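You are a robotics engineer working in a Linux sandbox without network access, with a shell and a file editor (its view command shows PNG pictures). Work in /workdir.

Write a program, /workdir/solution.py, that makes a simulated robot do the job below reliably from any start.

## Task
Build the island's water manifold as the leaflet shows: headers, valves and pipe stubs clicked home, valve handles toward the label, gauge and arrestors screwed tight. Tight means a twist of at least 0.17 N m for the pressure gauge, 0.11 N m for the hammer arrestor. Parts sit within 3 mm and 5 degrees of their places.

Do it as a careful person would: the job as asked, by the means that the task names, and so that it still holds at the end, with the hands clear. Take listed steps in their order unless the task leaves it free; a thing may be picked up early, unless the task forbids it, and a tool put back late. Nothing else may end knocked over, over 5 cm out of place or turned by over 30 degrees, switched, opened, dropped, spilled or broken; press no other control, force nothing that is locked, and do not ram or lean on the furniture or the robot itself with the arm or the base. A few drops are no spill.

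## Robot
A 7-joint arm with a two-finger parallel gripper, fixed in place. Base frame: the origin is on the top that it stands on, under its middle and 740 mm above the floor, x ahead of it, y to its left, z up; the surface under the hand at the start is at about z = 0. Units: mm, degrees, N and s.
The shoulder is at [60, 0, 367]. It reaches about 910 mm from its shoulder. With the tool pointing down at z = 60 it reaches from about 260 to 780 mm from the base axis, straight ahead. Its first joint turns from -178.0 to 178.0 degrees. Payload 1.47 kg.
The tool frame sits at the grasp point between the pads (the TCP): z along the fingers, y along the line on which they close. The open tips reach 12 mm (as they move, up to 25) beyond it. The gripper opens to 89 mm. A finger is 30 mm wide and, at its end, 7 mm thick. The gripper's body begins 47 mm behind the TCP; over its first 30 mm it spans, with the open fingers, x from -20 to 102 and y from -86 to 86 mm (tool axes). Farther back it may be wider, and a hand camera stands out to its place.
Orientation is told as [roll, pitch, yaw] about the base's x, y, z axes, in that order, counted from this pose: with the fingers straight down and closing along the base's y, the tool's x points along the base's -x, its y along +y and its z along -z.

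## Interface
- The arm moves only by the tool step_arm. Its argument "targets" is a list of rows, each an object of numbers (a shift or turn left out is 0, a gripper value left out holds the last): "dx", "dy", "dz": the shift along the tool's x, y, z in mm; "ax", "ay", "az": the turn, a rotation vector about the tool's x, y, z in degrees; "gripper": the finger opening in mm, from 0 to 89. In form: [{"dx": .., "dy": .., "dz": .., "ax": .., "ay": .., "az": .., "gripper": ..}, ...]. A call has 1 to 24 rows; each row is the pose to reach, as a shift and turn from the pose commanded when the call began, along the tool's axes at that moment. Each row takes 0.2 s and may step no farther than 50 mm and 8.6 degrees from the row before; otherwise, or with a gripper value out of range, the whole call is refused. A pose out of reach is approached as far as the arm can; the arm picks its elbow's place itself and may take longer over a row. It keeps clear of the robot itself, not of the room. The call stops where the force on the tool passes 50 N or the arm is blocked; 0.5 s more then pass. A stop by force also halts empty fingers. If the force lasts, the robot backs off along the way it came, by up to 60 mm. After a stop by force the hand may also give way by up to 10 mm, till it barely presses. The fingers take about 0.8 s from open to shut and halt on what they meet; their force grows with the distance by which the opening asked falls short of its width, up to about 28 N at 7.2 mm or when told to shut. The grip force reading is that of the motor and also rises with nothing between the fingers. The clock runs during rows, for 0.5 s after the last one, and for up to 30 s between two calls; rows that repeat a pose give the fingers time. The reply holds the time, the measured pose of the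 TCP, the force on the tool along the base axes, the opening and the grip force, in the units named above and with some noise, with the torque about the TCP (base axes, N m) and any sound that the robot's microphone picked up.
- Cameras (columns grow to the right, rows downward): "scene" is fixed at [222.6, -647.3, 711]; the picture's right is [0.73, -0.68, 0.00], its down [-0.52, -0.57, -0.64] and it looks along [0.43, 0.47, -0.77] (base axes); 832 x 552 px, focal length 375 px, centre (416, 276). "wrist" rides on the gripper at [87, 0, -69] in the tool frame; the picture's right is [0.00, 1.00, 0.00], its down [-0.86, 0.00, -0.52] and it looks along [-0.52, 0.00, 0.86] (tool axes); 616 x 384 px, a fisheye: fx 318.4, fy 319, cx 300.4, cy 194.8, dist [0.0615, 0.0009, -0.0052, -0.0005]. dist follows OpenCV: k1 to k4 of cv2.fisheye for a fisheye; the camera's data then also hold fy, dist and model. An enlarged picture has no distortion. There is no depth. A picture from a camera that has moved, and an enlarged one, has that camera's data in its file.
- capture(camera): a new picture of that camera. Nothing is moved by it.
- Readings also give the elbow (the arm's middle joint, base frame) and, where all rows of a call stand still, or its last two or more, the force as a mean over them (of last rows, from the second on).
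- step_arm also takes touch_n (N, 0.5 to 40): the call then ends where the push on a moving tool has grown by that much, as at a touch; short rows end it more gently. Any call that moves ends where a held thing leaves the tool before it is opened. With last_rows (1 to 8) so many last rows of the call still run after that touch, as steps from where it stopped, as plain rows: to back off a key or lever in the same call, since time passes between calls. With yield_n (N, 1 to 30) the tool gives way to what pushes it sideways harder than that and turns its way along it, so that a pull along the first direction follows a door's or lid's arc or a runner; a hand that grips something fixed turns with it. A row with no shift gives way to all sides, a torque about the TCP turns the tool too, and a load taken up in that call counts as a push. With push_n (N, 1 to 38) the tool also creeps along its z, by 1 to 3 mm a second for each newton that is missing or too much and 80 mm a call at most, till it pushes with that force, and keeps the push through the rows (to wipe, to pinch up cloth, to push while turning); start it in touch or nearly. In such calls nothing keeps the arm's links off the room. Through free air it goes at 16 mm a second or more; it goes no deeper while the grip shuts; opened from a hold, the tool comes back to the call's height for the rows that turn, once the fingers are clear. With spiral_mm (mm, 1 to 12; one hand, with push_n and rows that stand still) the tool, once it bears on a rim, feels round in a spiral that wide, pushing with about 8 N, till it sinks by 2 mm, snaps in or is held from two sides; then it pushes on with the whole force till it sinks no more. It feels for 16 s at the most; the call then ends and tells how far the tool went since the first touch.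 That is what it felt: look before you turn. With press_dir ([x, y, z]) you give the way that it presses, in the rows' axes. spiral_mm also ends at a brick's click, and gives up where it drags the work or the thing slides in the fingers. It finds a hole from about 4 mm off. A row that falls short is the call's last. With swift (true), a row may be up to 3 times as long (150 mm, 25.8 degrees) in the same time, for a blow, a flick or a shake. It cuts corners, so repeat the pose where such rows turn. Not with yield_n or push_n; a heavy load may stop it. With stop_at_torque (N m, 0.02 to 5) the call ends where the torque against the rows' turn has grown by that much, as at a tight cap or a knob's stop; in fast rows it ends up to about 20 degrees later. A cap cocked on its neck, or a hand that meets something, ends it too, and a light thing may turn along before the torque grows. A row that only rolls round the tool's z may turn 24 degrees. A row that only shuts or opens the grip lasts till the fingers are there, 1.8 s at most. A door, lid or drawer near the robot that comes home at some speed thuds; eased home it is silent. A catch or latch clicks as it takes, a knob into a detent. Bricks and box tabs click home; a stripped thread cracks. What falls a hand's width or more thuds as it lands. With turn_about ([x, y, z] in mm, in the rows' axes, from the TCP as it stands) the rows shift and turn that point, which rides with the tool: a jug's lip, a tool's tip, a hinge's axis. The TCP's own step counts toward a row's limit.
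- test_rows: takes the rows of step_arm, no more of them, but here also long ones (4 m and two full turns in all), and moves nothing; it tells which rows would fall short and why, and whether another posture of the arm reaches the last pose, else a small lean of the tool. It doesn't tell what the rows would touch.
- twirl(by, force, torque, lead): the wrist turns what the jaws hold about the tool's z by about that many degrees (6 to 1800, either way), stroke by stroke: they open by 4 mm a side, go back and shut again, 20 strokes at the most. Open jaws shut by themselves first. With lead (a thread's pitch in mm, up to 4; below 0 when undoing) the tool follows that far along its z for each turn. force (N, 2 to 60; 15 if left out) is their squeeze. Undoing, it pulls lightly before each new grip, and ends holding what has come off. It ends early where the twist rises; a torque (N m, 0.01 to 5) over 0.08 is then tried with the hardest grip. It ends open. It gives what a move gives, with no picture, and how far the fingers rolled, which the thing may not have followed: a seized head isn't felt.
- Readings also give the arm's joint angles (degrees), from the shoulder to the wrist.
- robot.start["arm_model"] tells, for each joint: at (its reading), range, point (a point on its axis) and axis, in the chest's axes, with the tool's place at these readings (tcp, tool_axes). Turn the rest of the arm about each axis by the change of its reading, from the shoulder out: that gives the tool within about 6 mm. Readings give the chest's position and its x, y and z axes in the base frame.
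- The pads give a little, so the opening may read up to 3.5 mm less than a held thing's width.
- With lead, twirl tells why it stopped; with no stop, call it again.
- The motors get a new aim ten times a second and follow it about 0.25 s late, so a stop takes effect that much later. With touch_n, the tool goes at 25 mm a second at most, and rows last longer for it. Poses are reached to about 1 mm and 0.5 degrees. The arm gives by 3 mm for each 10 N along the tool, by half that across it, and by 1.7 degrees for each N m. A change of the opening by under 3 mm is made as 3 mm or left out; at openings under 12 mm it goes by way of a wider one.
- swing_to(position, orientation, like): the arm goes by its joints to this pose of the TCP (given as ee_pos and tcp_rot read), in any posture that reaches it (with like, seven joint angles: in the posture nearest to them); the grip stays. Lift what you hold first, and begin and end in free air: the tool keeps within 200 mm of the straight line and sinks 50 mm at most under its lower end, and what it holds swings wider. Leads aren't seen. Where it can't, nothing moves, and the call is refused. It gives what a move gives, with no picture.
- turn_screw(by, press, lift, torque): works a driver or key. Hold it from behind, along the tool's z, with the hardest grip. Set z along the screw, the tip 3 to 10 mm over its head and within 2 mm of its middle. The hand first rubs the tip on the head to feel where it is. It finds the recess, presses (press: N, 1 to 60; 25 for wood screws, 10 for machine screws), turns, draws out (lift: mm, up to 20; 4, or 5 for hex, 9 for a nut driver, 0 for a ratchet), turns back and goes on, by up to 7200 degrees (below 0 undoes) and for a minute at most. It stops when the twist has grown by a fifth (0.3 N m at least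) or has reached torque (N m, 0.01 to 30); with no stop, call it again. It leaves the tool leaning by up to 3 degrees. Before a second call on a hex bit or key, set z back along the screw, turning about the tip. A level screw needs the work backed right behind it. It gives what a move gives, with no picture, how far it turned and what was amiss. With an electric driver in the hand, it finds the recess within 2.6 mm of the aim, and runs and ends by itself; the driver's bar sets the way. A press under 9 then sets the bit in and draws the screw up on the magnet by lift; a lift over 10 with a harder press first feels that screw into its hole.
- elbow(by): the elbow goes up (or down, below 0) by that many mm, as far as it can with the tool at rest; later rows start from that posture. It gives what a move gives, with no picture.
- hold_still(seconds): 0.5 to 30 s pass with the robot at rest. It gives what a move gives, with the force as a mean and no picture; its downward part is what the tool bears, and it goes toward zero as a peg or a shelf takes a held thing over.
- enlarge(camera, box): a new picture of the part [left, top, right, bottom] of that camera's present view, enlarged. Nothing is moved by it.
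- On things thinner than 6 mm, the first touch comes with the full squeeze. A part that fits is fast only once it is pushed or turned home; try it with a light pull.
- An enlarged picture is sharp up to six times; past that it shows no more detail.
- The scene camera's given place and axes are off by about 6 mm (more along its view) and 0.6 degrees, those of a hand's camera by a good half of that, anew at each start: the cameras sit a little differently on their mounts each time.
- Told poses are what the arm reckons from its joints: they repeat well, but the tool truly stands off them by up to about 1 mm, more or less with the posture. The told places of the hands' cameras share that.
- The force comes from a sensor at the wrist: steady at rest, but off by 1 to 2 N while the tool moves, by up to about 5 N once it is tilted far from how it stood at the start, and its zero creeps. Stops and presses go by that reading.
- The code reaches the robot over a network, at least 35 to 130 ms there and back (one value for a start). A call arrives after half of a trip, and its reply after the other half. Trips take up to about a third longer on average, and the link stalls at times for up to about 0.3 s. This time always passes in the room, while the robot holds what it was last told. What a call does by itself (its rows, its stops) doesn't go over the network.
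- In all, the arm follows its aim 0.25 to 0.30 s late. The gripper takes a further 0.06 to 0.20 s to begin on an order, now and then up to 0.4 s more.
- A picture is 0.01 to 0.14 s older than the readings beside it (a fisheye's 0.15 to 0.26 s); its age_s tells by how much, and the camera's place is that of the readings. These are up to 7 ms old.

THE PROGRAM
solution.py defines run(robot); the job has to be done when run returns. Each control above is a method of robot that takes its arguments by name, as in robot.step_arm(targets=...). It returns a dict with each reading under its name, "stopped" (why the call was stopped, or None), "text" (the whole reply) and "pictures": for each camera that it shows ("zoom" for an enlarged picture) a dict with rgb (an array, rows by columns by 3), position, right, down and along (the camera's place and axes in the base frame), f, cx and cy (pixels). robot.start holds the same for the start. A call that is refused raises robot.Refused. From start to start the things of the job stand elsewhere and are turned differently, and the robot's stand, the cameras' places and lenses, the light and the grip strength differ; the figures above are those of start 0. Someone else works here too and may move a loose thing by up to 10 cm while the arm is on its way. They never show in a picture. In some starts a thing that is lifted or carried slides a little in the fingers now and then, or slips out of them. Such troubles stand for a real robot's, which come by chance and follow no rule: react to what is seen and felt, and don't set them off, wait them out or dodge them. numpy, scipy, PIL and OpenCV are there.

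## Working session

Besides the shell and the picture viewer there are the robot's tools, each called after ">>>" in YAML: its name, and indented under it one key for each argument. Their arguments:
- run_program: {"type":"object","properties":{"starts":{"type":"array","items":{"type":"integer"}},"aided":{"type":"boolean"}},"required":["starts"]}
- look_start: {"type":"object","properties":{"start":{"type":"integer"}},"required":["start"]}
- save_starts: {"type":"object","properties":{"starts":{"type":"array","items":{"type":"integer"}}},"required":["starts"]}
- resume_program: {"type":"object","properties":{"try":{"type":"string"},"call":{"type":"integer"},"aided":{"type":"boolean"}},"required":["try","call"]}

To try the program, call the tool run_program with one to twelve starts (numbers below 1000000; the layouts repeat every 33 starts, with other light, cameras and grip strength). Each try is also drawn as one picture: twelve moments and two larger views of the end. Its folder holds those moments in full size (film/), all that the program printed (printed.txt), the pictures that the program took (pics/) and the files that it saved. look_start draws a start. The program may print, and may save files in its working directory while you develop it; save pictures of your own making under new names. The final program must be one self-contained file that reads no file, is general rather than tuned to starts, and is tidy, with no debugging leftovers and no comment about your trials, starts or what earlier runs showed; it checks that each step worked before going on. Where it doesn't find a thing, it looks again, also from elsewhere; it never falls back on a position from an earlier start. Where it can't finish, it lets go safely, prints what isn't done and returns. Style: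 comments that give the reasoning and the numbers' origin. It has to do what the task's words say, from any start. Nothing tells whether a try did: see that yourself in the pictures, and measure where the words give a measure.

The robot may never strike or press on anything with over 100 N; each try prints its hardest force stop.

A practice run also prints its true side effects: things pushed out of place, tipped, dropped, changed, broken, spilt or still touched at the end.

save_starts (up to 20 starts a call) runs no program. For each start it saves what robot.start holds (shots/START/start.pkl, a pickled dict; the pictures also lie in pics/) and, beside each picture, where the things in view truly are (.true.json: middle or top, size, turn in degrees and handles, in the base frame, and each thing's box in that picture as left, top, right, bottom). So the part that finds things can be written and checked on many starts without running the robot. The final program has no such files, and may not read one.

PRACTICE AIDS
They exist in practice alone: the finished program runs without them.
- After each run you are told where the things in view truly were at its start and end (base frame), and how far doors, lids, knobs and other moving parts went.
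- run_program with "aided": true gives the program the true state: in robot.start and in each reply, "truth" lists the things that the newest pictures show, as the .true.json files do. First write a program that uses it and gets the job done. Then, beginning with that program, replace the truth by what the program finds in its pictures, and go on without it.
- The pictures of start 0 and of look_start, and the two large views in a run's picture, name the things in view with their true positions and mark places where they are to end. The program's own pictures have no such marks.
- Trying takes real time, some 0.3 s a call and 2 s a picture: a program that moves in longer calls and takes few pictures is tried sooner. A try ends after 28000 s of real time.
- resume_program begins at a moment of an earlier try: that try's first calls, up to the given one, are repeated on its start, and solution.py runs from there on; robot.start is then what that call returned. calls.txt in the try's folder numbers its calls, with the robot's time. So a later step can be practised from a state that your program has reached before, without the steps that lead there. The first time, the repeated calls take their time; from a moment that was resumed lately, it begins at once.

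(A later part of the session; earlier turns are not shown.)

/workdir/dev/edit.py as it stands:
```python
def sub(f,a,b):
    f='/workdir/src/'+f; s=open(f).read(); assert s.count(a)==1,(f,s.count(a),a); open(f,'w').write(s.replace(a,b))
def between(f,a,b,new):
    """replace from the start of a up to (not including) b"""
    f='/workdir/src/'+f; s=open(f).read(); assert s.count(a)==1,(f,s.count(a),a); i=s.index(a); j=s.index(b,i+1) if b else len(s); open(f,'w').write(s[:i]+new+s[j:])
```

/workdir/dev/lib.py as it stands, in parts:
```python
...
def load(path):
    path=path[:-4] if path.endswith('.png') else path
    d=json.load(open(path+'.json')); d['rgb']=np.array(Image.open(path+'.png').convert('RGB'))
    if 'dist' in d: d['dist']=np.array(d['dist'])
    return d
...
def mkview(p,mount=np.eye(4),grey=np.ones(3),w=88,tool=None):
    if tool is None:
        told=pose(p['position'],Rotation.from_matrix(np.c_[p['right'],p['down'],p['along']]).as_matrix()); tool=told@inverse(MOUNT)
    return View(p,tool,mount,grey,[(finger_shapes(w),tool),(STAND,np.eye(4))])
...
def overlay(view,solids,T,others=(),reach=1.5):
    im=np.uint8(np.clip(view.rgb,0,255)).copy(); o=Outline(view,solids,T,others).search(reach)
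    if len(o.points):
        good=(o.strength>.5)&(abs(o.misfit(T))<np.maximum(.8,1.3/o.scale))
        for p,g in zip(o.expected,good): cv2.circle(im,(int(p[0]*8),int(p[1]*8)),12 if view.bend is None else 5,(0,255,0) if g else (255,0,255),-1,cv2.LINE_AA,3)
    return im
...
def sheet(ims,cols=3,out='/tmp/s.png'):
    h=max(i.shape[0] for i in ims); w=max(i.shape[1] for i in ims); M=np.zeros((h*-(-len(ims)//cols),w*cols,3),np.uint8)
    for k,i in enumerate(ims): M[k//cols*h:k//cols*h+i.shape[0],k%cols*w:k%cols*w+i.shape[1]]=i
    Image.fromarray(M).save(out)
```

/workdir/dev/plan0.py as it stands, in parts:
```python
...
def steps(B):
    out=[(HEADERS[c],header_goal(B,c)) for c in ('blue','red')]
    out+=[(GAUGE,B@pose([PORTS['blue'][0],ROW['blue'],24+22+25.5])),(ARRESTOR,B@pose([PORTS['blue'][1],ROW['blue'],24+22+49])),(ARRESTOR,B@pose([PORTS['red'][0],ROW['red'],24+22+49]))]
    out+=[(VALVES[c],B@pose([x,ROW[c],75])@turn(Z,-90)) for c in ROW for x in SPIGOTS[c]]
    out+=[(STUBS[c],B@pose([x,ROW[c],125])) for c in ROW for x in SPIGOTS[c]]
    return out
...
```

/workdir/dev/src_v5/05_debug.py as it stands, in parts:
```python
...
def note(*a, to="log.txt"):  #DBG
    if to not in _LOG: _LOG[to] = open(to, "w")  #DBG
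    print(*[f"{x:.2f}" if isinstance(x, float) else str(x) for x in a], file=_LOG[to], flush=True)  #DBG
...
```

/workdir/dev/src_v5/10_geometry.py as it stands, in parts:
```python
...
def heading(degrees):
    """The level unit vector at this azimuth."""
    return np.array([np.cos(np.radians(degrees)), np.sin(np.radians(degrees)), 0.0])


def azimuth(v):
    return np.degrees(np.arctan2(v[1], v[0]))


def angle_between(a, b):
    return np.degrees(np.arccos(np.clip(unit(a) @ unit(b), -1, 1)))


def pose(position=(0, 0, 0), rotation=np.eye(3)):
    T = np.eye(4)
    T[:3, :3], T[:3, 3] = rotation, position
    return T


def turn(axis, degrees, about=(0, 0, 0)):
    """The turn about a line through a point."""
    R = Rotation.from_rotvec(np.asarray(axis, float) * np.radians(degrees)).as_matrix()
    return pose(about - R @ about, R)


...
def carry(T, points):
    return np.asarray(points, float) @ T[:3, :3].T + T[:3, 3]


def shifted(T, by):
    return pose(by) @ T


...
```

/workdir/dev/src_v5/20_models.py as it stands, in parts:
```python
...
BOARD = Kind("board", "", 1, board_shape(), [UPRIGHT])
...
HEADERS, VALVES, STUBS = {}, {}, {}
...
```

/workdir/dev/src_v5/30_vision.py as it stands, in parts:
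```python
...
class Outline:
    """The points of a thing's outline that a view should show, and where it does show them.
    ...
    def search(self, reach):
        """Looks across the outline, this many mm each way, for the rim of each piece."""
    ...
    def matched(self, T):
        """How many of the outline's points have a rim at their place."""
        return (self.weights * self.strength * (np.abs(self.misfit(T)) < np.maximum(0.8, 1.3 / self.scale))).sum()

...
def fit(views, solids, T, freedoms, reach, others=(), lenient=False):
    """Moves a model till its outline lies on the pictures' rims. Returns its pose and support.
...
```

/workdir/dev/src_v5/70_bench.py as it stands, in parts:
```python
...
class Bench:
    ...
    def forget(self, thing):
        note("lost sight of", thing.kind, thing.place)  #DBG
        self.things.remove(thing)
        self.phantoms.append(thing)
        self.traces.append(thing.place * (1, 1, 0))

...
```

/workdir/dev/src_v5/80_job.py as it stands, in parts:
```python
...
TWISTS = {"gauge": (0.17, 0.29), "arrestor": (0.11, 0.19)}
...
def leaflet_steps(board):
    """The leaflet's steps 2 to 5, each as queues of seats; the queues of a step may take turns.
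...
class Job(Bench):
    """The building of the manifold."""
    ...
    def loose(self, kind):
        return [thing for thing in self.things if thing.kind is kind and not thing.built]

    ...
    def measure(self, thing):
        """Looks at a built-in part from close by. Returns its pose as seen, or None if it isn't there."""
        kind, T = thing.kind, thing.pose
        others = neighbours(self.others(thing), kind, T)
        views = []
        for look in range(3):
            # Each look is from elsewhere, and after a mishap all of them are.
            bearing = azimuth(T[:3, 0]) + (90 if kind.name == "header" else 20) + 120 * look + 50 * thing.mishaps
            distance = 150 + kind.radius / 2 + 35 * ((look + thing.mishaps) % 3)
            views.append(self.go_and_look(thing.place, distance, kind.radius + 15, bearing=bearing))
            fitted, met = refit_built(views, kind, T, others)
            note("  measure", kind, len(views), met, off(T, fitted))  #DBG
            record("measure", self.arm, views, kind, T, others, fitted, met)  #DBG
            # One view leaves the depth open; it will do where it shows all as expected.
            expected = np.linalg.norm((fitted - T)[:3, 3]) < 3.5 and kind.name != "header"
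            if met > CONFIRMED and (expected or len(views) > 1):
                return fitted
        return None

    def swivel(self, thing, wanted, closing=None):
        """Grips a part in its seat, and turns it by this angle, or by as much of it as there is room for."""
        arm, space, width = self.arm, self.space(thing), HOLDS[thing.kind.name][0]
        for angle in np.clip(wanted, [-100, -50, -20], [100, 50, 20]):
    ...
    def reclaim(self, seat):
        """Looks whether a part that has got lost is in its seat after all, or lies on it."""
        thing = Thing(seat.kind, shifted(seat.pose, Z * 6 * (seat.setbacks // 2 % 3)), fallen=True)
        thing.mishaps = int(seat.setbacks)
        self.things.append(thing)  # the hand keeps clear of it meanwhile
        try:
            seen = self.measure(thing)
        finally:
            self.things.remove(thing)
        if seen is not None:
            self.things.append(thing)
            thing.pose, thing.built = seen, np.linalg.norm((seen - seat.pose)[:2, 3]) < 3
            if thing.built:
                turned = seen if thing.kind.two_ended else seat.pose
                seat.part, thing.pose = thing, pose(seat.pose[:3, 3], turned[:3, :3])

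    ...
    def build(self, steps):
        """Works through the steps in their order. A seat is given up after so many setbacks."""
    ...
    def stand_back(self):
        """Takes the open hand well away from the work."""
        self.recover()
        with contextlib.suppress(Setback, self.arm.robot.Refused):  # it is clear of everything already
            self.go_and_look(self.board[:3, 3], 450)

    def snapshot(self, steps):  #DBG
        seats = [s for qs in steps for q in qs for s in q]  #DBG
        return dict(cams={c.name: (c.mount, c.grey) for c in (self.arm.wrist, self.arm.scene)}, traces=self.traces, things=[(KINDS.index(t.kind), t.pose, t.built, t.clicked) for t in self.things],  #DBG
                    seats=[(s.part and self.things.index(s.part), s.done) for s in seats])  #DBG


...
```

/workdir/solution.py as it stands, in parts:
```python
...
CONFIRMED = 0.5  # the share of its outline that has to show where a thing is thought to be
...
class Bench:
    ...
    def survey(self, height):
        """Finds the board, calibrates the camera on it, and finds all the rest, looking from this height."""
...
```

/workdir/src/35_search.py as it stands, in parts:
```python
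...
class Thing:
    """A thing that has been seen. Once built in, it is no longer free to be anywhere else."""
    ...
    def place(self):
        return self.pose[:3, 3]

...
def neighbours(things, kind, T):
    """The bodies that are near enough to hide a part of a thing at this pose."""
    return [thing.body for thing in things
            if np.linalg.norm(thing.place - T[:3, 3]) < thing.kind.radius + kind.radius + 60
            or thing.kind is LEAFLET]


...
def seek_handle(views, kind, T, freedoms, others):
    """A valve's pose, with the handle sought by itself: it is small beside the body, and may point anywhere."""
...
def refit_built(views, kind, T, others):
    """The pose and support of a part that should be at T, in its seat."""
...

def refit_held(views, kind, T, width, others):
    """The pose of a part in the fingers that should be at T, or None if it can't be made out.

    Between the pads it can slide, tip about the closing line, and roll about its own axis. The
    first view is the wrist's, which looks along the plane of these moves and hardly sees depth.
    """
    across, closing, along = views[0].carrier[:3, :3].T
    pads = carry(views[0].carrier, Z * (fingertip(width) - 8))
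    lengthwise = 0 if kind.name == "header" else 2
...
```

View /tmp/s.png

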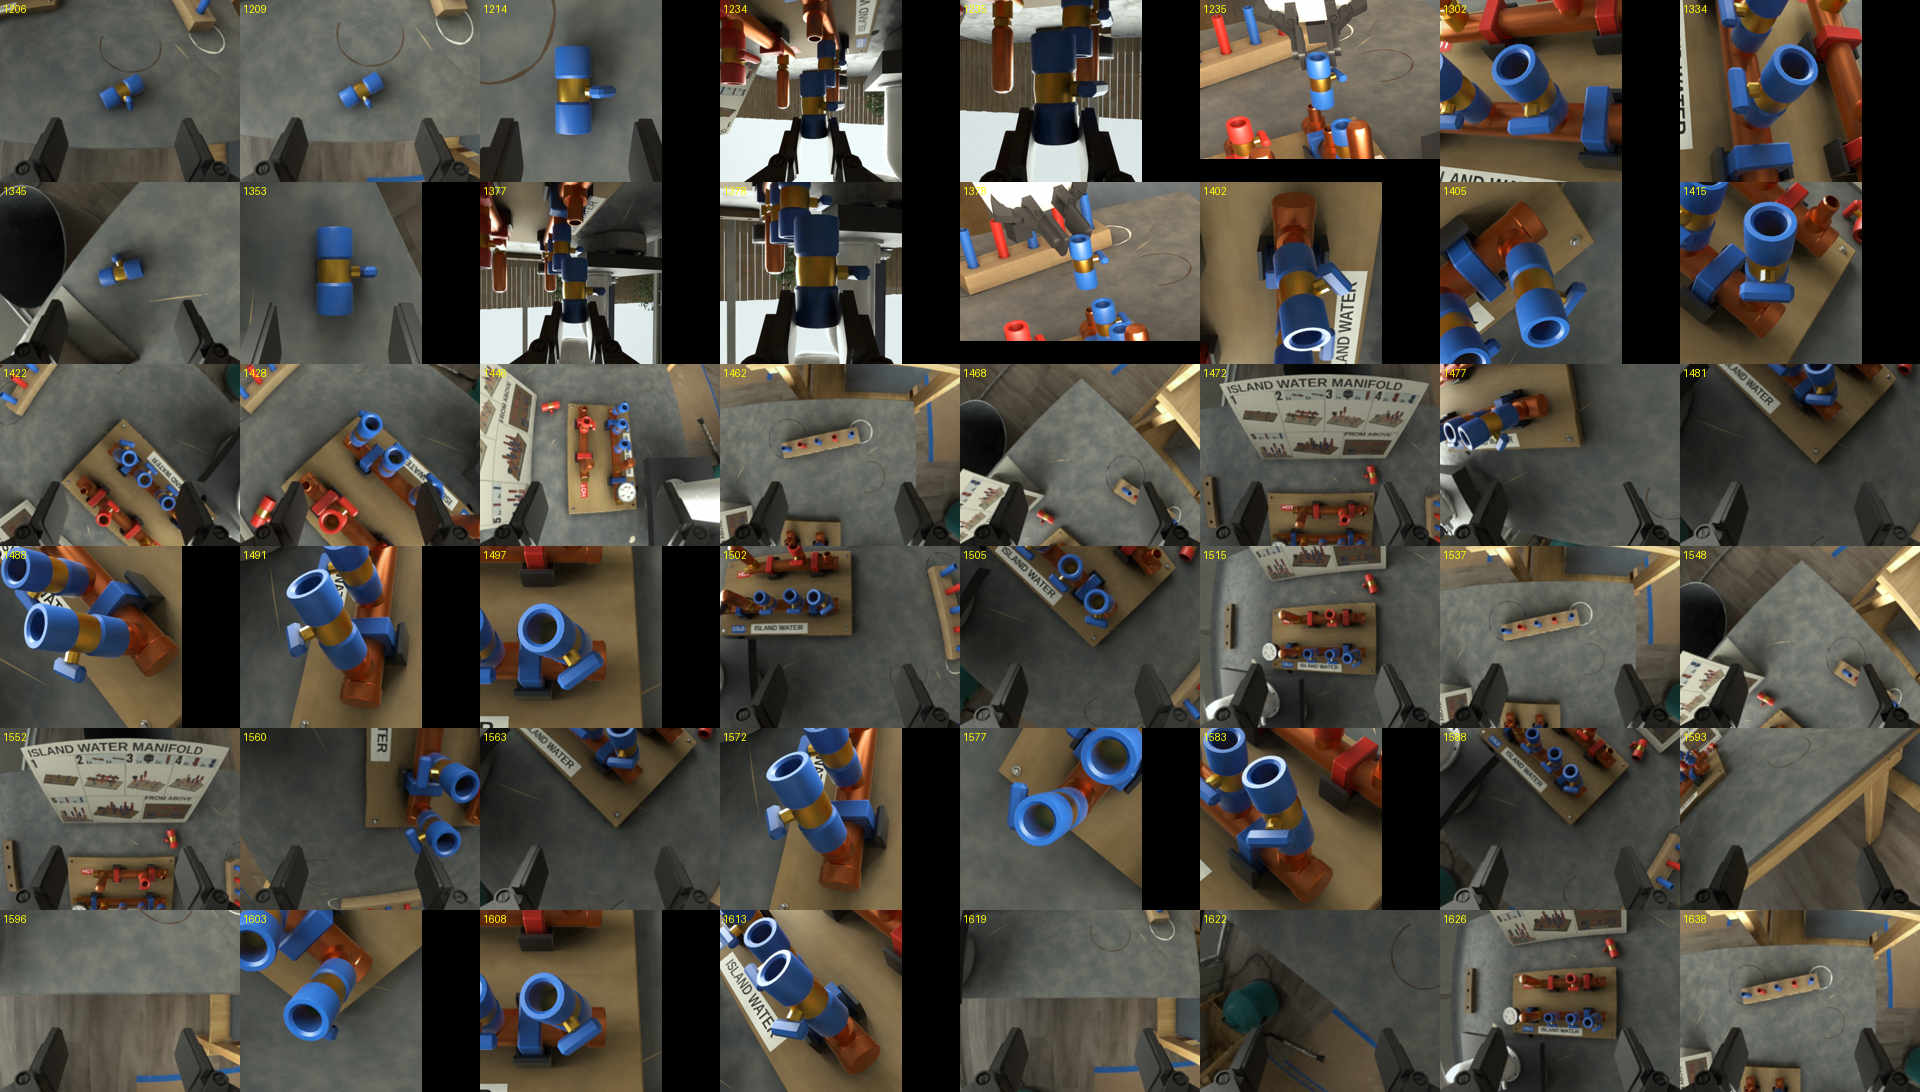

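```bash
cd /workdir && awk '$2>1350 && $2<1425' runs/079_start613177/calls.txt | tr '\n' ';'; echo; cat dev/replay.py; sed -n 1,217p src/60_arm.py
```

```text
880 1350.4 s swing_to;881 1352.1 s swing_to;882 1353.1 s hold_still;883 1353.2 s enlarge;884 1354.6 s step_arm;885 1356.8 s step_arm;886 1359.9 s step_arm;887 1361.1 s step_arm;888 1363.1 s step_arm;889 1365.0 s step_arm;890 1366.2 s swing_to;891 1367.9 s swing_to;892 1369.3 s swing_to;893 1371.6 s swing_to;894 1373.0 s swing_to;895 1374.4 s swing_to;896 1375.6 s step_arm;897 1376.7 s hold_still;898 1376.7 s enlarge;899 1378.0 s hold_still;900 1378.0 s enlarge;901 1378.0 s enlarge;902 1385.5 s step_arm;903 1386.5 s hold_still;904 1387.3 s step_arm;905 1388.6 s step_arm;906 1389.6 s step_arm;907 1390.5 s step_arm;908 1391.5 s step_arm;909 1392.5 s step_arm;910 1395.5 s step_arm;911 1396.8 s step_arm;912 1398.2 s swing_to;913 1399.6 s swing_to;914 1401.2 s step_arm;915 1402.2 s hold_still;916 1402.2 s enlarge;917 1404.3 s swing_to;918 1405.4 s hold_still;919 1405.4 s enlarge;920 1408.6 s swing_to;921 1410.2 s swing_to;922 1411.7 s swing_to;923 1413.2 s swing_to;924 1414.3 s swing_to;925 1415.4 s hold_still;926 1415.4 s enlarge;927 1419.3 s swing_to;928 1421.0 s swing_to;929 1422.0 s hold_still;930 1422.0 s capture;
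from lib import *
import strip
def survey_of(run):
    P=[(t,f) for t,f in strip.pics('/workdir/runs/'+run)]
    S=[load(f) for t,f in P if 'wrist' in f and t<100][:6]
    grey=bench_grey([p['rgb'] for p in S])
    V=[mkview(p,grey=grey) for p in S]
    things=locate(V[:1],BOARD,[],1) or locate(V,BOARD,[],1)
    b=things[0]; level=frame((*b.place[:2],BOARD_TOP),Z,b.pose[:3,0])
    b.pose,mount,met=calibrate(V,level,[],(3.5,.35),(10,10,.3,3)); b.built=True
    for v in V: v.strike_out(things)
    for k in KINDS[1:]: things+=locate(V,k,things,k.count)
    close=[mkview(load(f),mount,grey) for t,f in P if t<100 and 'zoom' in f and json.load(open(f[:-4]+'.json'))['position'][2]<400][:4]
    b.pose,mount,met=calibrate(V+close,b.pose,[t.body for t in things[1:]],(3.5,.35),(10,10,.3,3))
    return P,things,mount,grey
if __name__=='__main__':
    P,things,mount,grey=survey_of(sys.argv[1])
    pickle.dump((P,[(KINDS.index(t.kind),t.pose) for t in things],mount,grey),open('/tmp/sv_%s.pkl'%sys.argv[1],'wb'))
    for t in things: print(t.kind,t.place,t.pose[:3,2])

# ---------------------------------------------------------------------------------------------
# Driving the arm
# ---------------------------------------------------------------------------------------------

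class Setback(Exception):
    """A step has not worked; the hand is to get clear, and the step is to be tried afresh."""


class NoWay(Setback):
    """No route has been found; nothing has moved."""


class Camera:
    """A camera, with what has been learnt of its true seat on its carrier and of its colour cast."""

    def __init__(self, robot, name, carrier):
        self.robot, self.name = robot, name
        self.mount, self.grey = np.eye(4), np.ones(3)
        self.lens = self.view(robot.start["pictures"][name], carrier, [])

    def view(self, picture, carrier, hiders):
        return View(picture, carrier, self.mount, self.grey, hiders)

    def look(self, carrier, hiders, point=None, radius=None):
        """The whole picture, or an enlarged one of what lies within the radius of a point."""
        if point is None:
            return self.view(self.robot.capture(camera=self.name)["pictures"][self.name], carrier, hiders)
        # The camera rides on its carrier, so the first picture's lens serves for any pose.
        lens, point = self.lens, carry(self.lens.carrier @ inverse(self.mount) @ inverse(carrier), point)
        half = np.clip(lens.focal[0] * np.arctan(radius / np.linalg.norm(point - lens.eye)), 40, lens.size[1] / 2)
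        middle = np.clip(lens.pixels(point), half, lens.size - half)
        reply = self.robot.enlarge(camera=self.name, box=np.r_[middle - half, middle + half].astype(int).tolist())
        _N[2] = reply.get("truth")  #DBG
        return self.view(reply["pictures"]["zoom"], carrier, hiders)


class Arm:
    """The robot's controls in terms of poses, with the latest readings."""

    def __init__(self, robot):
        self.robot, self.snaps = robot, 0
        self.read(robot.start)
        self.aim = self.tool  # the pose last commanded, from which rows count
        self.wrist = Camera(robot, "wrist", self.tool)
        self.scene = Camera(robot, "scene", pose(robot.start["pictures"]["scene"]["position"]))

    def read(self, reply):
        turned = Rotation.from_euler("xyz", reply["tcp_rot"], degrees=True).as_matrix()
        self.tool = pose(reply["ee_pos"], turned) @ FINGERS_DOWN
        self.joints = np.array(reply["joint angles"], float)
        self.force = np.array(reply.get("mean force") or reply["force"], float)
        self.torque, self.width = np.array(reply["torque"], float), reply["width"]
        self.stopped = reply.get("stopped")
        self.snaps += "snap" in str(reply.get("heard"))

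    def call(self, control, aim, **arguments):
        reply = getattr(self.robot, control)(**arguments)
        self.read(reply)
        trace(self, control, arguments, reply, aim)  #DBG
        # Each landing is off by some 0.4 mm of its own. Farther off, the reading is the better guide.
        self.aim = aim if self.miss(aim) < 1.3 and not self.stopped else self.tool

    def miss(self, T):
        """How far the tool is from T, in mm; a degree counts as 2 mm."""
        way = inverse(self.tool) @ T
        return max(np.linalg.norm(way[:3, 3]), 2 * np.linalg.norm(rotation_vector(way)))

    @property
    def empty(self):
        """Whether shut fingers hold nothing: on the thinnest part, a stub, they read 12 mm and more."""
        return self.width < 9

    def rest(self):
        self.call("hold_still", self.aim, seconds=0.5)

    def grip(self, width):
        self.call("step_arm", self.aim, targets=[{"gripper": float(np.clip(width, 0, 89))}])

    def step(self, ways, **options):
        """Runs rows, each given as a pose in the frame of the commanded one."""
        rows = [dict(zip(("dx", "dy", "dz", "ax", "ay", "az"), np.r_[way[:3, 3], rotation_vector(way)].tolist()))
                for way in ways]
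        self.call("step_arm", self.aim @ ways[-1], targets=rows, **options)

    def move(self, T, step=30, **options):
        """Goes straight to T in rows of this length; ends early where the robot stops the call."""
        while True:
            way, before = inverse(self.aim) @ T, self.tool
            count = int(max(np.linalg.norm(way[:3, 3]) / step, np.linalg.norm(rotation_vector(way)) / 6)) + 1
            self.step([blend(np.eye(4), way, (i + 1) / count) for i in range(min(count, 24))], **options)
            if count <= 24 or self.stopped or self.miss(before) < 2:
                return

    def shift(self, by, step=30, **options):
        self.move(shifted(self.aim, by), step, **options)

    def settle(self, T):
        """Goes to a pose in free air near things, feeling its way."""
        for _ in range(3):
            self.move(T, 5, touch_n=6)
            if self.miss(T) < 1.3:
                return
        if self.miss(T) > 3:
            raise Setback("the hand was held up on its way")

    def roll(self, angle, step, sink=0.0, **options):
        """Turns the tool about its own axis, in rows of this many degrees."""
        count = int(abs(angle) / step) + 1
        shares = np.arange(1, count + 1) / count
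        self.step([pose(Z * sink * share) @ turn(Z, angle * share) for share in shares], **options)

    def load(self, change, bend):
        """Changes the force on a tool that is in touch, and offsets the bending by this much push.

        The arm gives by 0.3 mm/N along the tool and half that across it. A push down also bends
        it away from the shoulder, by a measured 0.12 mm/N.
        """
        axes, outward = self.tool[:3, :3], unit((self.tool[:3, 3] - SHOULDER) * (1, 1, 0))
        self.shift(-axes @ ((0.15, 0.15, 0.3) * (axes.T @ change)) - 0.12 * bend * outward, 1.5)

    def bear_down(self, unloaded, limit, lowest):
        """Pushes straight down ever harder, till a snap, this force or this height of the tool.

        The tool gives way to what pushes it aside, so it follows a chamfer into its hole. Returns
        the height at which it first met resistance.
        """
        snaps, held, bent, met = self.snaps, 0, 0, lowest
        for _ in range(18):
            push = self.force - unloaded
            note("  push", push, "over lowest", self.tool[2, 3] - lowest, self.tool[:2, 3], to="fits.txt")  #DBG
            held += push[2] > limit - 4
            met = max(met, self.tool[2, 3]) if push[2] > 4 else met
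            if self.snaps > snaps or held > 2 or self.tool[2, 3] < lowest:
                break
            more = min(8, limit - push[2])
            expected = push[2] + more * (push[2] > 2)
            self.load(np.r_[-0.8 * push[:2], more], expected - bent)
            bent = expected
            if self.stopped:
                break
        return met

    def rock(self, radius):
        """Takes a tool that bears down once round a small circle, as one wiggles a tight fitting."""
        circle = [radius * min(1, k / 2, (22 - k) / 2) * heading(20 * k) for k in range(1, 23)]
        self.step([pose(self.aim[:3, :3].T @ shift) for shift in circle])

    def caught(self):
        """Whether what the fingers hold is kept from going sideways, as it is in a hole, but not on a rim.

        In free air the tool goes the whole 6 mm from side to side. In a seat it goes 3 mm at most,
        or it meets 4 N and more.
        """
        middle, across, ends = shifted(self.aim, Z), unit(self.tool[:3, 1] * (1, 1, 0)), []
        for side in (1, -1):
            self.move(shifted(middle, 3 * side * across), 1, touch_n=8)
            ends.append(np.array([self.tool[:3, 3], self.force]) @ across)
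        self.move(middle, 1)
        way, change = ends[0] - ends[1]
        note("  side", way, change)  #DBG
        return way < 4 or change < -2.5

    def ease_off(self, unloaded):
        for _ in range(2):
            if np.linalg.norm(self.force - unloaded) > 5:
                self.load(unloaded - self.force, unloaded[2] - self.force[2])

    def raise_elbow(self):
        """Rows let the elbow drift aside; with it up, the arm is in the postures that are planned with."""
        if abs(self.joints[2]) > 60:
            self.call("elbow", self.aim, by=300)

    def hop(self, joints, halvings=3):
        """With a load, swing_to refuses a path that tilts the tool much; half of it tilts less."""
        T = forward(joints)[0, 0]
        angles = Rotation.from_matrix((T @ FINGERS_DOWN)[:3, :3]).as_euler("xyz", degrees=True)
        try:
            self.call("swing_to", T, position=T[:3, 3].tolist(), orientation=angles.tolist(), like=joints.tolist())
        except self.robot.Refused as refusal:
            note("   refused", self.joints, joints, str(refusal)[:20])  #DBG
            if halvings and np.abs(joints - self.joints).max() > 8 and allowed((self.joints + joints)[None] / 2)[0]:
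                self.hop((self.joints + joints) / 2, halvings - 1)
                self.hop(joints, halvings - 1)
            else:
                self.move(T)
        if "left the tool" in str(self.stopped):
            raise Setback("the part slipped out of the fingers")
        if self.miss(T) > 25:
            raise Setback("the arm did not get where it was sent")

    def follow(self, route, holding):
        """Goes through these postures in hops that are short enough to keep to the planned path."""
        width = self.width
        for end in route:
            start = self.joints
            count = int(np.abs(end - start).max() / (35 if holding else 50)) + 1
            for joints in np.linspace(start, end, count + 1)[1:]:
                if np.abs(joints - self.joints).max() > 1.5 and joints[1] > -34:
                    self.hop(joints)
                if holding and self.width < width - 6:
                    raise Setback("the part slipped out of the fingers")

    def look(self, point=None, radius=None):
        """A view from the wrist."""
        self.rest()  # the fisheye's picture is up to 0.26 s old
        hiders = [(finger_shapes(round(self.width)) + HAND_BODY[:1], self.tool), (STAND, np.eye(4))]
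        view = self.wrist.look(self.tool, hiders, point, radius); view.state = ("wrist", self.tool, round(self.width), self.joints); return view  #DBG
        return self.wrist.look(self.tool, hiders, point, radius)

    def look_from_afar(self, point, radius):
        """A view from the fixed camera, in which the arm may be in the way."""
        _, forearm, wrist = forward(self.joints)[:, 0]
        hiders = [(finger_shapes(round(self.width)) + HAND_BODY, self.tool), (FOREARM_SHAPE, forearm),
                  (WRIST_SHAPE, wrist), (STAND, np.eye(4))]
        view = self.scene.look(self.scene.lens.carrier, hiders, point, radius); view.state = ("scene", self.tool, round(self.width), self.joints); return view  #DBG
        return self.scene.look(self.scene.lens.carrier, hiders, point, radius)
```

```bash
cd /workdir && grep -n "^def fit" -A48 src/30_vision.py; sed -n 218,228p src/80_job.py
```

```text
265:def fit(views, solids, T, freedoms, reach, others=(), lenient=False):
266-    """Moves a model till its outline lies on the pictures' rims. Returns its pose and support.
267-
268-    A freedom is (axis, point, doubt): a shift along the axis if point is None, else a turn.
269-    """
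270-    def place(numbers):
271-        moved = T
272-        for (axis, point, _), number in zip(freedoms, numbers):
273-            moved = (pose(axis * number) if point is None else turn(axis, number, point)) @ moved
274-        return moved
275-
276-    numbers, met = converge(views, solids, place, [doubt for _, _, doubt in freedoms], reach, others, lenient)
277-    return place(numbers), met
278-
279-
280-def calibrate(views, T, others, seat_doubts, board_doubts, shift=(0, 0, 0)):
281-    """Fits a camera's true seat, from this shift on, and the board together. Returns both, and their support.
282-
283-    The doubts are those of the seat's place and turn, and of the board's place and turn.
284-    """
285-    def mount(numbers):
286-        return pose(numbers[:3], Rotation.from_rotvec(numbers[3:6], degrees=True).as_matrix())
287-
288-    def place(numbers):
289-        for view in views:
290-            view.correct(mount(numbers))
291-        return pose(numbers[6:9]) @ turn(Z, numbers[9], T[:3, 3]) @ T
292-
293-    doubts = np.r_[np.repeat(seat_doubts, 3), board_doubts]
294-    numbers, met = converge(views, BOARD.solids, place, doubts, 2.5 * seat_doubts[0], others,
295-                            start=np.pad(shift, (0, 7)))
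296-    return place(numbers), mount(numbers), met
        # It is in its seat, at whatever turn about its axis it was brought.
        thing.pose, thing.built, thing.clicked = goal, True, arm.snaps > snaps
        seat.part = thing

    # ----- making it fast -----

    def press(self, thing):
        """Presses a part home with the fingertips, which can't slip as a grip does. True at a click."""
        arm, kind = self.arm, thing.kind
        # A header is pressed on the spigot that stands between its two clips. A valve snaps only
        # when it stands straight, so the fingers are spread to bear on its rim on all sides.
```

```bash
cd /workdir && (time dev/py dev/replay.py 079_start613177) 2>&1 | tail -26
cat > /tmp/e4.py <<'E'
from edit import *
sub('35_search.py','''def refit_held(views, kind, T, width, others):''','''def refit_cocked(views, kind, T, others):
    """The pose and support of a small part that stands only part of the way in its seat at T.

    It is then up to 20 mm too high, and leans about its foot. A fit follows some 4 mm and 6 degrees of that.
    """
    body = kind.solids[:3] if kind.name == "valve" else kind.solids
    fits = []
    for rise, lean in itertools.product((0, 7, 13, 19), [0 * Z] + [9 * heading(side) for side in range(0, 360, 60)]):
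        foot = T[:3, 3] + Z * (rise + kind.corners[:, 2].min())
        start = turn(X, lean[0], foot) @ turn(Y, lean[1], foot) @ shifted(T, Z * rise)
        freedoms = [(X, None, 1.5), (Y, None, 1.5), (Z, None, 3), (X, foot, 4), (Y, foot, 4)]
        fits.append(fit(views, body, start, freedoms, 6, others))
    T, met = max(fits, key=lambda entry: entry[1])
    return seek_handle(views, kind, T, [(Z, None, 1)], others) if kind.name == "valve" else T, met


def refit_held(views, kind, T, width, others):''')
E
dev/py /tmp/e4.py
cat > /tmp/t4.py <<'E'
from lib import *
import lib
lib.note=lambda *a,**k:None
P,ts,mount,grey=pickle.load(open('/tmp/sv_079_start613177.pkl','rb'))
board=Thing(BOARD,ts[0][1],True); steps=leaflet_steps(board)
seats=[s for qs in steps for q in qs for s in q]
for s in seats: s.part=Thing(s.kind,s.pose,True)
def test(times,seat,built,w=89):
    V=[mkview(load(min(P,key=lambda e:abs(e[0]-t))[1]),mount,grey) for t in times]
    others=neighbours([board]+[s.part for s in built],seat.kind,seat.pose)
    for n in (1,2,3):
        t0=time.process_time()
        a=[round(refit_built(V[:n],seat.kind,shifted(seat.pose,Z*h),others)[1],2) for h in (0,6,12)]
        T,m=refit_cocked(V[:n],seat.kind,seat.pose,others)
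        print(times[0],seat.kind,n,'old',list(map(float,a)),'cocked',round(m,2),'mid',T[:3,3]-seat.pose[:3,3],'foot',carry(T,Z*seat.kind.corners[:,2].min())-carry(seat.pose,Z*seat.kind.corners[:,2].min()),'lean',round(angle_between(T[:3,2],Z),1),'az',round(azimuth(T[:3,0])),round(time.process_time()-t0,1),'s')
print([str(s.kind) for s in seats])
for times in ((1402,1405,1415),(1488,1491,1497),(1572,1577,1583),(1603,1608,1613)):
    test(times,seats[7],seats[:7]+[seats[8]])
test((951,955,962),seats[5],seats[:5]); test((951,955,962),seats[8],seats[:5]); test((1046,1049,1054),seats[8],seats[:6]); test((1046,1049,1054),seats[5],seats[:5])
E
dev/py /tmp/t4.py
```

```text
board [ 253.9 -160.5   18.4] [0. 0. 1.]
leaflet [ 477.5 -174.4    1.2] [0. 0. 1.]
blue header [390.7  73.3  20.4] [0. 0. 1.]
red header [224.4 163.8  20.6] [0. 0. 1.]
pipe holder [ 206.1 -605.9    0.5] [ 0. -0.  1.]
gauge holder [312.1 263.4   1.7] [0. 0. 1.]
blue valve [ 389.2 -516.2   10.3] [ 1.   0.1 -0. ]
blue valve [ 607.7 -478.3    9.8] [-0.5 -0.9 -0. ]
blue valve [ 324.3 -381.9   13.1] [ 0.5 -0.9 -0. ]
red valve [ 422.  -333.2   12.5] [ 1.   0.2 -0. ]
red valve [ 521.9 -561.4    9.8] [-1.  -0.2 -0. ]
blue stub [ 305.8 -585.9   45.6] [0. 0. 1.]
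blue stub [ 205.6 -606.    44.9] [0. 0. 1.]
blue stub [ 107.6 -624.3   47.1] [0. 0. 1.]
red stub [ 255.7 -595.8   46.1] [0. 0. 1.]
red stub [ 158.  -613.7   47.7] [ 0. -0.  1.]
arrestor [488.5 167.   11.3] [ 0.2  1.  -0. ]
arrestor [268.1 339.9  13.1] [0.9 0.4 0. ]
gauge [333.4 326.7  23.5] [ 0.1 -0.1  1. ]

real	0m48.574s
user	0m47.268s
sys	0m2.897s
['blue header', 'red header', 'gauge', 'arrestor', 'arrestor', 'blue valve', 'blue valve', 'blue valve', 'red valve', 'red valve', 'blue stub', 'blue stub', 'blue stub', 'red stub', 'red stub']
1402 blue valve 1 old [0.06, 0.1, 0.08] cocked 0.88 mid [-4.7  8.4 12.1] foot [-1.2 -0.1 13.5] lean 17.9 az -152 3.8 s
1402 blue valve 2 old [0.15, 0.09, 0.08] cocked 0.94 mid [-4.2  8.2 11.7] foot [-0.2 -0.3 13.3] lean 18.4 az -149 7.1 s
1402 blue valve 3 old [0.03, 0.07, 0.09] cocked 0.71 mid [-4.   8.3 12.2] foot [-0.3 -0.2 13.6] lean 18.0 az -149 12.2 s
1488 blue valve 1 old [0.3, 0.42, 0.43] cocked 0.96 mid [-1.7  6.9 12.9] foot [ 1.4 -0.7 14. ] lean 16.0 az -149 4.2 s
1488 blue valve 2 old [0.39, 0.45, 0.39] cocked 0.71 mid [-1.3  7.1 12.7] foot [ 2.  -0.8 13.9] lean 16.6 az -149 8.4 s
1488 blue valve 3 old [0.29, 0.31, 0.26] cocked 0.67 mid [-3.   8.9  9.6] foot [ 0.8  0.9 11. ] lean 17.1 az -149 12.6 s
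1572 blue valve 1 old [0.26, 0.36, 0.31] cocked 0.96 mid [-0.9  7.8 12.3] foot [ 2.2 -0.1 13.5] lean 16.4 az -149 4.3 s
1572 blue valve 2 old [0.11, 0.24, 0.24] cocked 0.86 mid [-1.8  8.7 10.5] foot [ 1.7  0.2 12. ] lean 17.9 az -149 8.5 s
1572 blue valve 3 old [0.17, 0.49, 0.17] cocked 0.8 mid [-2.   8.8 10.3] foot [ 1.5  0.4 11.7] lean 17.7 az -152 12.4 s
1603 blue valve 1 old [0.08, 0.0, 0.17] cocked 0.85 mid [-3.2  7.3 10.2] foot [ 0.6 -1.  11.6] lean 17.6 az 5 4.1 s
1603 blue valve 2 old [0.13, 0.03, 0.21] cocked 0.59 mid [-3.9  6.8  9.1] foot [ 0.6 -1.2 10.6] lean 17.7 az -178 7.9 s
1603 blue valve 3 old [0.13, 0.23, 0.04] cocked 0.63 mid [-2.6  7.7 11.1] foot [ 1.1 -0.6 12.5] lean 17.6 az -149 11.6 s
951 blue valve 1 old [0.85, 0.86, 0.82] cocked 0.78 mid [0.9 1.1 0.5] foot [1.  0.2 0.5] lean 1.6 az -180 3.8 s
951 blue valve 2 old [0.93, 0.89, 0.88] cocked 0.72 mid [0.6 1.3 0.7] foot [1.1 1.  0.7] lean 1.0 az 180 7.5 s
951 blue valve 3 old [0.9, 0.86, 0.87] cocked 0.72 mid [0.6 1.6 0.4] foot [0.2 1.4 0.4] lean 1.0 az 180 11.2 s
951 red valve 1 old [0.0, 0.0, 0.0] cocked 0.0 mid [0. 0. 0.] foot [0. 0. 0.] lean 0.0 az 180 2.8 s
951 red valve 2 old [0.0, 0.0, 0.0] cocked 0.0 mid [0. 0. 0.] foot [0. 0. 0.] lean 0.0 az 180 5.5 s
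951 red valve 3 old [0.03, 0.06, 0.0] cocked 0.11 mid [ 5.7  2.2 22.3] foot [ 0.8 -0.  22.8] lean 10.4 az 179 8.1 s
1046 red valve 1 old [0.0, 0.0, 0.0] cocked 0.0 mid [0. 0. 0.] foot [0. 0. 0.] lean 0.0 az 180 2.9 s
1046 red valve 2 old [0.0, 0.0, 0.0] cocked 0.0 mid [0. 0. 0.] foot [0. 0. 0.] lean 0.0 az 180 5.9 s
1046 red valve 3 old [0.0, 0.0, 0.0] cocked 0.0 mid [0. 0. 0.] foot [0. 0. 0.] lean 0.0 az 180 9.1 s
1046 blue valve 1 old [0.77, 0.75, 0.7] cocked 0.82 mid [ 0.5  0.4 -0.8] foot [ 0.6  0.2 -0.8] lean 0.4 az 180 3.7 s
1046 blue valve 2 old [0.66, 0.66, 0.72] cocked 0.76 mid [ 1.1  0.4 -0.4] foot [ 1.2  0.2 -0.4] lean 0.3 az 180 7.5 s
1046 blue valve 3 old [0.6, 0.67, 0.76] cocked 0.72 mid [ 0.8  1.3 -1.3] foot [ 0.9  1.3 -1.3] lean 0.2 az 180 11.2 s
```

```bash
cd /workdir && cat > /tmp/e5.py <<'E'
from edit import *
sub('35_search.py','[9 * heading(side) for side in range(0, 360, 60)]','[12 * heading(side) for side in range(0, 360, 60)]')
sub('35_search.py','''    It is then up to 20 mm too high, and leans about its foot. A fit follows some 4 mm and 6 degrees of that.
''','''    It is then up to 20 mm too high, and leans by up to 20 degrees. A fit follows some 4 mm and 8 degrees of that.
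''')
sub('80_job.py','''            if met > CONFIRMED and (expected or len(views) > 1):
                return fitted
        return None
''','''            if met > CONFIRMED and (expected or len(views) > 1):
                return fitted
        if not thing.clicked and kind.name != "header":
            fitted, met = refit_cocked(views, kind, T, others)
            note("  cocked", kind, met, off(T, fitted))  #DBG
        return fitted if met > CONFIRMED else None
''')
sub('80_job.py','Thing(seat.kind, shifted(seat.pose, Z * 6 * (seat.setbacks // 2 % 3)), fallen=True)','Thing(seat.kind, seat.pose, fallen=True)')
E
dev/py /tmp/e5.py
dev/py dev/replay.py 078_start449968 >/dev/null 2>&1
cat > /tmp/t5.py <<'E'
from lib import *
import lib
lib.note=lambda *a,**k:None
def setup(run):
    global P,mount,grey,board,seats
    P,ts,mount,grey=pickle.load(open(f'/tmp/sv_{run}.pkl','rb'))
    board=Thing(BOARD,ts[0][1],True); steps=leaflet_steps(board)
    seats=[s for qs in steps for q in qs for s in q]
    for s in seats: s.part=Thing(s.kind,s.pose,True)
def test(times,seat,built):
    V=[mkview(load(min(P,key=lambda e:abs(e[0]-t))[1]),mount,grey) for t in times]
    others=neighbours([board]+[s.part for s in built],seat.kind,seat.pose)
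    T,m=refit_cocked(V,seat.kind,seat.pose,others)
    print(times[0],seat.kind,seats.index(seat),'cocked',round(m,2),'mid',T[:3,3]-seat.pose[:3,3],'lean',round(angle_between(T[:3,2],Z),1),'az',round(azimuth(T[:3,0])),flush=True)
setup('079_start613177')
for times in ((1402,1405,1415),(1488,1491,1497),(1603,1608,1613)): test(times,seats[7],seats[:7]+[seats[8]])
print('negatives')
for k in (2,3,4,5): test((292,295),seats[k],seats[:2])
setup('078_start449968')
for k in (11,12): test((1644,1647,1653),seats[k],seats[:11])
E
dev/py /tmp/t5.py
cat > RESUME <<'E'
/workdir/runs/060_start144477/state_survey.pkl
job = Job(arm.robot); job.survey(520)
pickle.dump(job.snapshot(leaflet_steps(job.things[0])), open("state_survey.pkl", "wb"))
E
python3 dev/build.py
```

```text
1402 blue valve 7 cocked 0.72 mid [-4.1  8.3 12.1] lean 18.0 az -149
1488 blue valve 7 cocked 0.68 mid [-3.   8.9  9.6] lean 17.2 az -149
1603 blue valve 7 cocked 0.63 mid [-2.6  7.7 11.1] lean 17.8 az -153
negatives
292 gauge 2 cocked 0.08 mid [-6.1 -2.8 -6.7] lean 17.7 az 179
292 arrestor 3 cocked 0.14 mid [ -1.1 -10.3  -1.2] lean 12.4 az 180
292 arrestor 4 cocked 0.18 mid [ 8.3 -5.8 -1.2] lean 11.9 az -179
292 blue valve 5 cocked 0.02 mid [ 0.7 -0.7 -0.4] lean 1.2 az 180
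1644 blue stub 11 cocked 0.15 mid [-0.3 -6.2 18.7] lean 9.4 az -180
1644 blue stub 12 cocked 0.71 mid [ 1.1 -9.2 11.9] lean 13.4 az -180
2916 lines
```

>>> resume_program:
  try: "079_start613177"
  call: 1

```text
start 613177: the program ran to its end; ended at 112 s after 64 calls; force stops 0; side effects: none; picture: runs/080_start613177/film.png
truly, at the start (base frame, mm): cold header middle [389.0, 77.0, 31.0], turned -1.0 degrees; hot header middle [222.0, 165.0, 31.0], turned 5.0 degrees; hammer arrestor middle [264.0, 342.0, 13.0], turned -61.0 degrees; hammer arrestor middle [487.0, 171.0, 13.0], turned -98.0 degrees; pressure gauge middle [331.0, 328.0, 26.0], turned 63.0 degrees; blue valve middle [391.0, -506.0, 13.0], turned -82.0 degrees; blue valve middle [333.0, -376.0, 13.0], turned -149.0 degrees; blue valve middle [616.0, -478.0, 13.0], turned 151.0 degrees; red valve middle [422.0, -323.0, 13.0], turned -75.0 degrees; red valve middle [527.0, -565.0, 13.0], turned 101.0 degrees; blue pipe stub middle [114.0, -624.0, 48.0], turned -78.0 degrees; blue pipe stub middle [212.0, -604.0, 48.0], turned -78.0 degrees; blue pipe stub middle [310.0, -584.0, 48.0], turned -78.0 degrees; red pipe stub middle [163.0, -614.0, 48.0], turned -78.0 degrees; red pipe stub middle [261.0, -594.0, 48.0], turned -78.0 degrees; manifold leaflet middle [574.0, -170.0, 133.0], turned -90.0 degrees
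truly, at the end (base frame, mm): cold header middle [389.0, 77.0, 31.0], turned -1.0 degrees; hot header middle [222.0, 165.0, 31.0], turned 5.0 degrees; hammer arrestor middle [264.0, 342.0, 13.0], turned -61.0 degrees; hammer arrestor middle [487.0, 171.0, 13.0], turned -98.0 degrees; pressure gauge middle [331.0, 328.0, 26.0], turned 63.0 degrees; blue valve middle [391.0, -506.0, 13.0], turned -82.0 degrees; blue valve middle [333.0, -376.0, 13.0], turned -149.0 degrees; blue valve middle [616.0, -478.0, 13.0], turned 151.0 degrees; red valve middle [422.0, -323.0, 13.0], turned -75.0 degrees; red valve middle [527.0, -565.0, 13.0], turned 101.0 degrees; blue pipe stub middle [114.0, -624.0, 48.0], turned -78.0 degrees; blue pipe stub middle [212.0, -604.0, 48.0], turned -78.0 degrees; blue pipe stub middle [310.0, -584.0, 48.0], turned -78.0 degrees; red pipe stub middle [163.0, -614.0, 48.0], turned -78.0 degrees; red pipe stub middle [261.0, -594.0, 48.0], turned -78.0 degrees
```

```bash
cd /workdir && grep -n "^def support" -A12 src/30_vision.py; sed -i '/^setup(.079/,$d' /tmp/t5.py && cat >> /tmp/t5.py <<'E'
setup('078_start449968')
V=[mkview(load(min(P,key=lambda e:abs(e[0]-t))[1]),mount,grey) for t in (1644,1647,1653)]
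seat=seats[12]; others=neighbours([board]+[s.part for s in seats[:11]],seat.kind,seat.pose)
T,m=refit_cocked(V,seat.kind,seat.pose,others)
print(m,[(len(o.points),round(float(o.matched(T)),1)) for o in [Outline(v,seat.kind.solids,T,others).search(1.5) for v in V]])
sheet([cv2.resize(overlay(v,seat.kind.solids,T,others),(500,500)) for v in V])
E
dev/py /tmp/t5.py
```

```text
249:def support(outlines, T, least=16):
250-    """The share of the outline along which the pictures show a rim. Under so many points prove little."""
251-    whole = sum(outline.weights.sum() for outline in outlines)
252-    return sum(outline.matched(T) for outline in outlines) / max(least, whole)
253-
254-
255-def converge(views, solids, place, doubts, reach, others, lenient=False, start=0):
256-    """Seeks the rims in ever narrower bands and refines. Returns the numbers and their support."""
257-    numbers = np.zeros(len(doubts)) + start
258-    for band in [reach] + [r for r in reach * 0.6 ** np.arange(8) if r > 1.5] + [1.5]:
259-        T = place(numbers)
260-        outlines = [Outline(view, solids, T, others, lenient).search(band) for view in views]
261-        numbers = refine(outlines, place, doubts, band / 4, numbers)
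0.7099945700356067 [(11, 11.8), (1, 0.0), (0, 0.0)]
```

View /tmp/s.png

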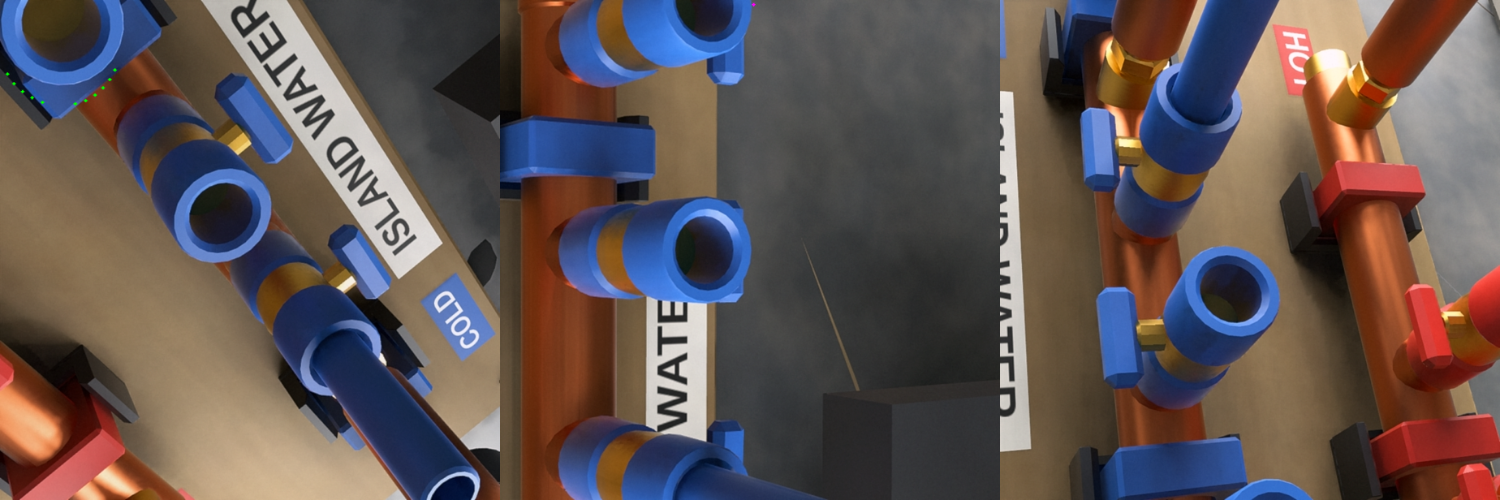

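```bash
cd /workdir && cat > RESUME <<'E'
/workdir/runs/080_start613177/state_survey.pkl
for k in (0, 1, 2, 3, 4, 5, 6, 8):
    s = seats[k]; t = min(job.loose(s.kind), key=lambda t: t.place[1])
    t.pose, t.built, t.clicked, s.part, s.done, s.tried = s.pose, True, s.kind.name not in TWISTS, t, True, True
t = job.loose(VALVES["blue"])[0]; t.pose = shifted(seats[7].pose, Z * 12); job.forget(t)
seats[7].tried, seats[7].setbacks = True, 7
job.build([[steps[2][0]]]); job.stand_back()
print(seats[7].done, seats[7].setbacks)
E
cp RESUME dev/resume_cocked.txt
```

```text
(no output)
```

>>> resume_program:
  try: "079_start613177"
  call: 914

```text
start 613177: the program ran to its end; ended at 1502 s after 67 calls; force stops 0; side effects: none; picture: runs/081_start613177/film.png
truly, at the start (base frame, mm): cold header middle [389.0, 77.0, 31.0], turned -1.0 degrees; hot header middle [222.0, 165.0, 31.0], turned 5.0 degrees; hammer arrestor middle [264.0, 342.0, 13.0], turned -61.0 degrees; hammer arrestor middle [487.0, 171.0, 13.0], turned -98.0 degrees; pressure gauge middle [331.0, 328.0, 26.0], turned 63.0 degrees; blue valve middle [391.0, -506.0, 13.0], turned -82.0 degrees; blue valve middle [333.0, -376.0, 13.0], turned -149.0 degrees; blue valve middle [616.0, -478.0, 13.0], turned 151.0 degrees; red valve middle [422.0, -323.0, 13.0], turned -75.0 degrees; red valve middle [527.0, -565.0, 13.0], turned 101.0 degrees; blue pipe stub middle [114.0, -624.0, 48.0], turned -78.0 degrees; blue pipe stub middle [212.0, -604.0, 48.0], turned -78.0 degrees; blue pipe stub middle [310.0, -584.0, 48.0], turned -78.0 degrees; red pipe stub middle [163.0, -614.0, 48.0], turned -78.0 degrees; red pipe stub middle [261.0, -594.0, 48.0], turned -78.0 degrees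; manifold leaflet middle [574.0, -170.0, 133.0], turned -90.0 degrees
truly, at the end (base frame, mm): cold header middle [215.0, -154.0, 52.0], turned -90.0 degrees; hot header middle [315.0, -190.0, 52.0], turned -90.0 degrees; hammer arrestor middle [315.0, -107.0, 109.0], turned -42.0 degrees; hammer arrestor middle [215.0, -107.0, 109.0], turned -47.0 degrees; pressure gauge middle [215.0, -37.0, 86.0], turned 13.0 degrees; blue valve middle [207.0, -225.0, 93.0], turned -89.0 degrees; blue valve middle [207.0, -165.0, 93.0], turned -88.0 degrees; blue valve middle [206.0, -285.0, 93.0], turned -88.0 degrees; red valve middle [422.0, -323.0, 13.0], turned -75.0 degrees; red valve middle [307.0, -225.0, 93.0], turned -89.0 degrees; blue pipe stub middle [114.0, -624.0, 48.0], turned -78.0 degrees; blue pipe stub middle [212.0, -604.0, 48.0], turned -78.0 degrees; blue pipe stub middle [310.0, -584.0, 48.0], turned -78.0 degrees; red pipe stub middle [163.0, -614.0, 48.0], turned -78.0 degrees; red pipe stub middle [261.0, -594.0, 48.0], turned -78.0 degrees; manifold leaflet middle [574.0, -170.0, 133.0], turned -90.0 degrees
True 7
```

```bash
cd /workdir && cut -c1-170 runs/081_start613177/log.txt | grep -v "candidate"
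```

```text
lost sight of blue valve [ 212.8 -285.6  105.5]
  measure blue valve 1 0.24 d=[ 1.1 -1.4  0.8] r=[-0.1  0.   1.5]
  measure blue valve 2 0.19 d=[ 1.9 -0.6  0.8] r=[ -0.   -0.  -19.2]
  measure blue valve 3 0.26 d=[2.5 0.5 1. ] r=[  -0.1   -0.1 -170. ]
  cocked blue valve 0.63 d=[-3.2 10.7 10.7] r=[-19.3  -0.   33.8]
plan blue valve [ 208.9 -275.8  105. ] 0.79 t 1432.00
  pick blue valve [ 208.1 -276.4  102.4] alone d=[-0.8 -1.5 -0.8] r=[-0.9 -1.5 -2.4] both d=[-0.7 -0.6 -2.6] r=[-0.2 -1.2 -1.4]
  gripped 26.40 of 26.30 aim [ 0.1  0.1 -0.2] F [ 1.4 -0.8  0.5] tilt 7.51 open 32
  sight blue header 0.68 d=[-2.3  0.3  0. ] r=[0. 0. 0.]
  hold blue valve still 204.30 0.59 d=[-1.9 -2.   0.7] r=[-0.5  0.2 -0.1]
  hold blue valve slid 234.68 0.68 d=[-2.3 -2.6  1. ] r=[ 1.3 -0.4  2.5]
  insert blue valve of 20 [0. 0.] F [-0.4  0.5  2. ] [ 0.6  0.3 13.9] d=[ 0.5 -0.  12.5] r=[ 0.1 -0.1  0.1] tilt 25.49
   ! 1480.10 step_arm  {'heard': 'snap'}
  pushed d=[0.8 1.3 1.1] r=[-0.5 -0.4  0. ] [ 1.1 -2.   9.9] 1
  measure blue valve 1 0.84 d=[-0.8  3.4  0. ] r=[-0.7 -0.   1.4]
  measure blue valve 2 0.78 d=[-1.4  3.2  0.9] r=[-0.6  0.   1.1]
  spin 1.11
DONE blue valve t 1496.10 cpu 27.42
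END t 1501.50 cpu 27.60 MB 145
```

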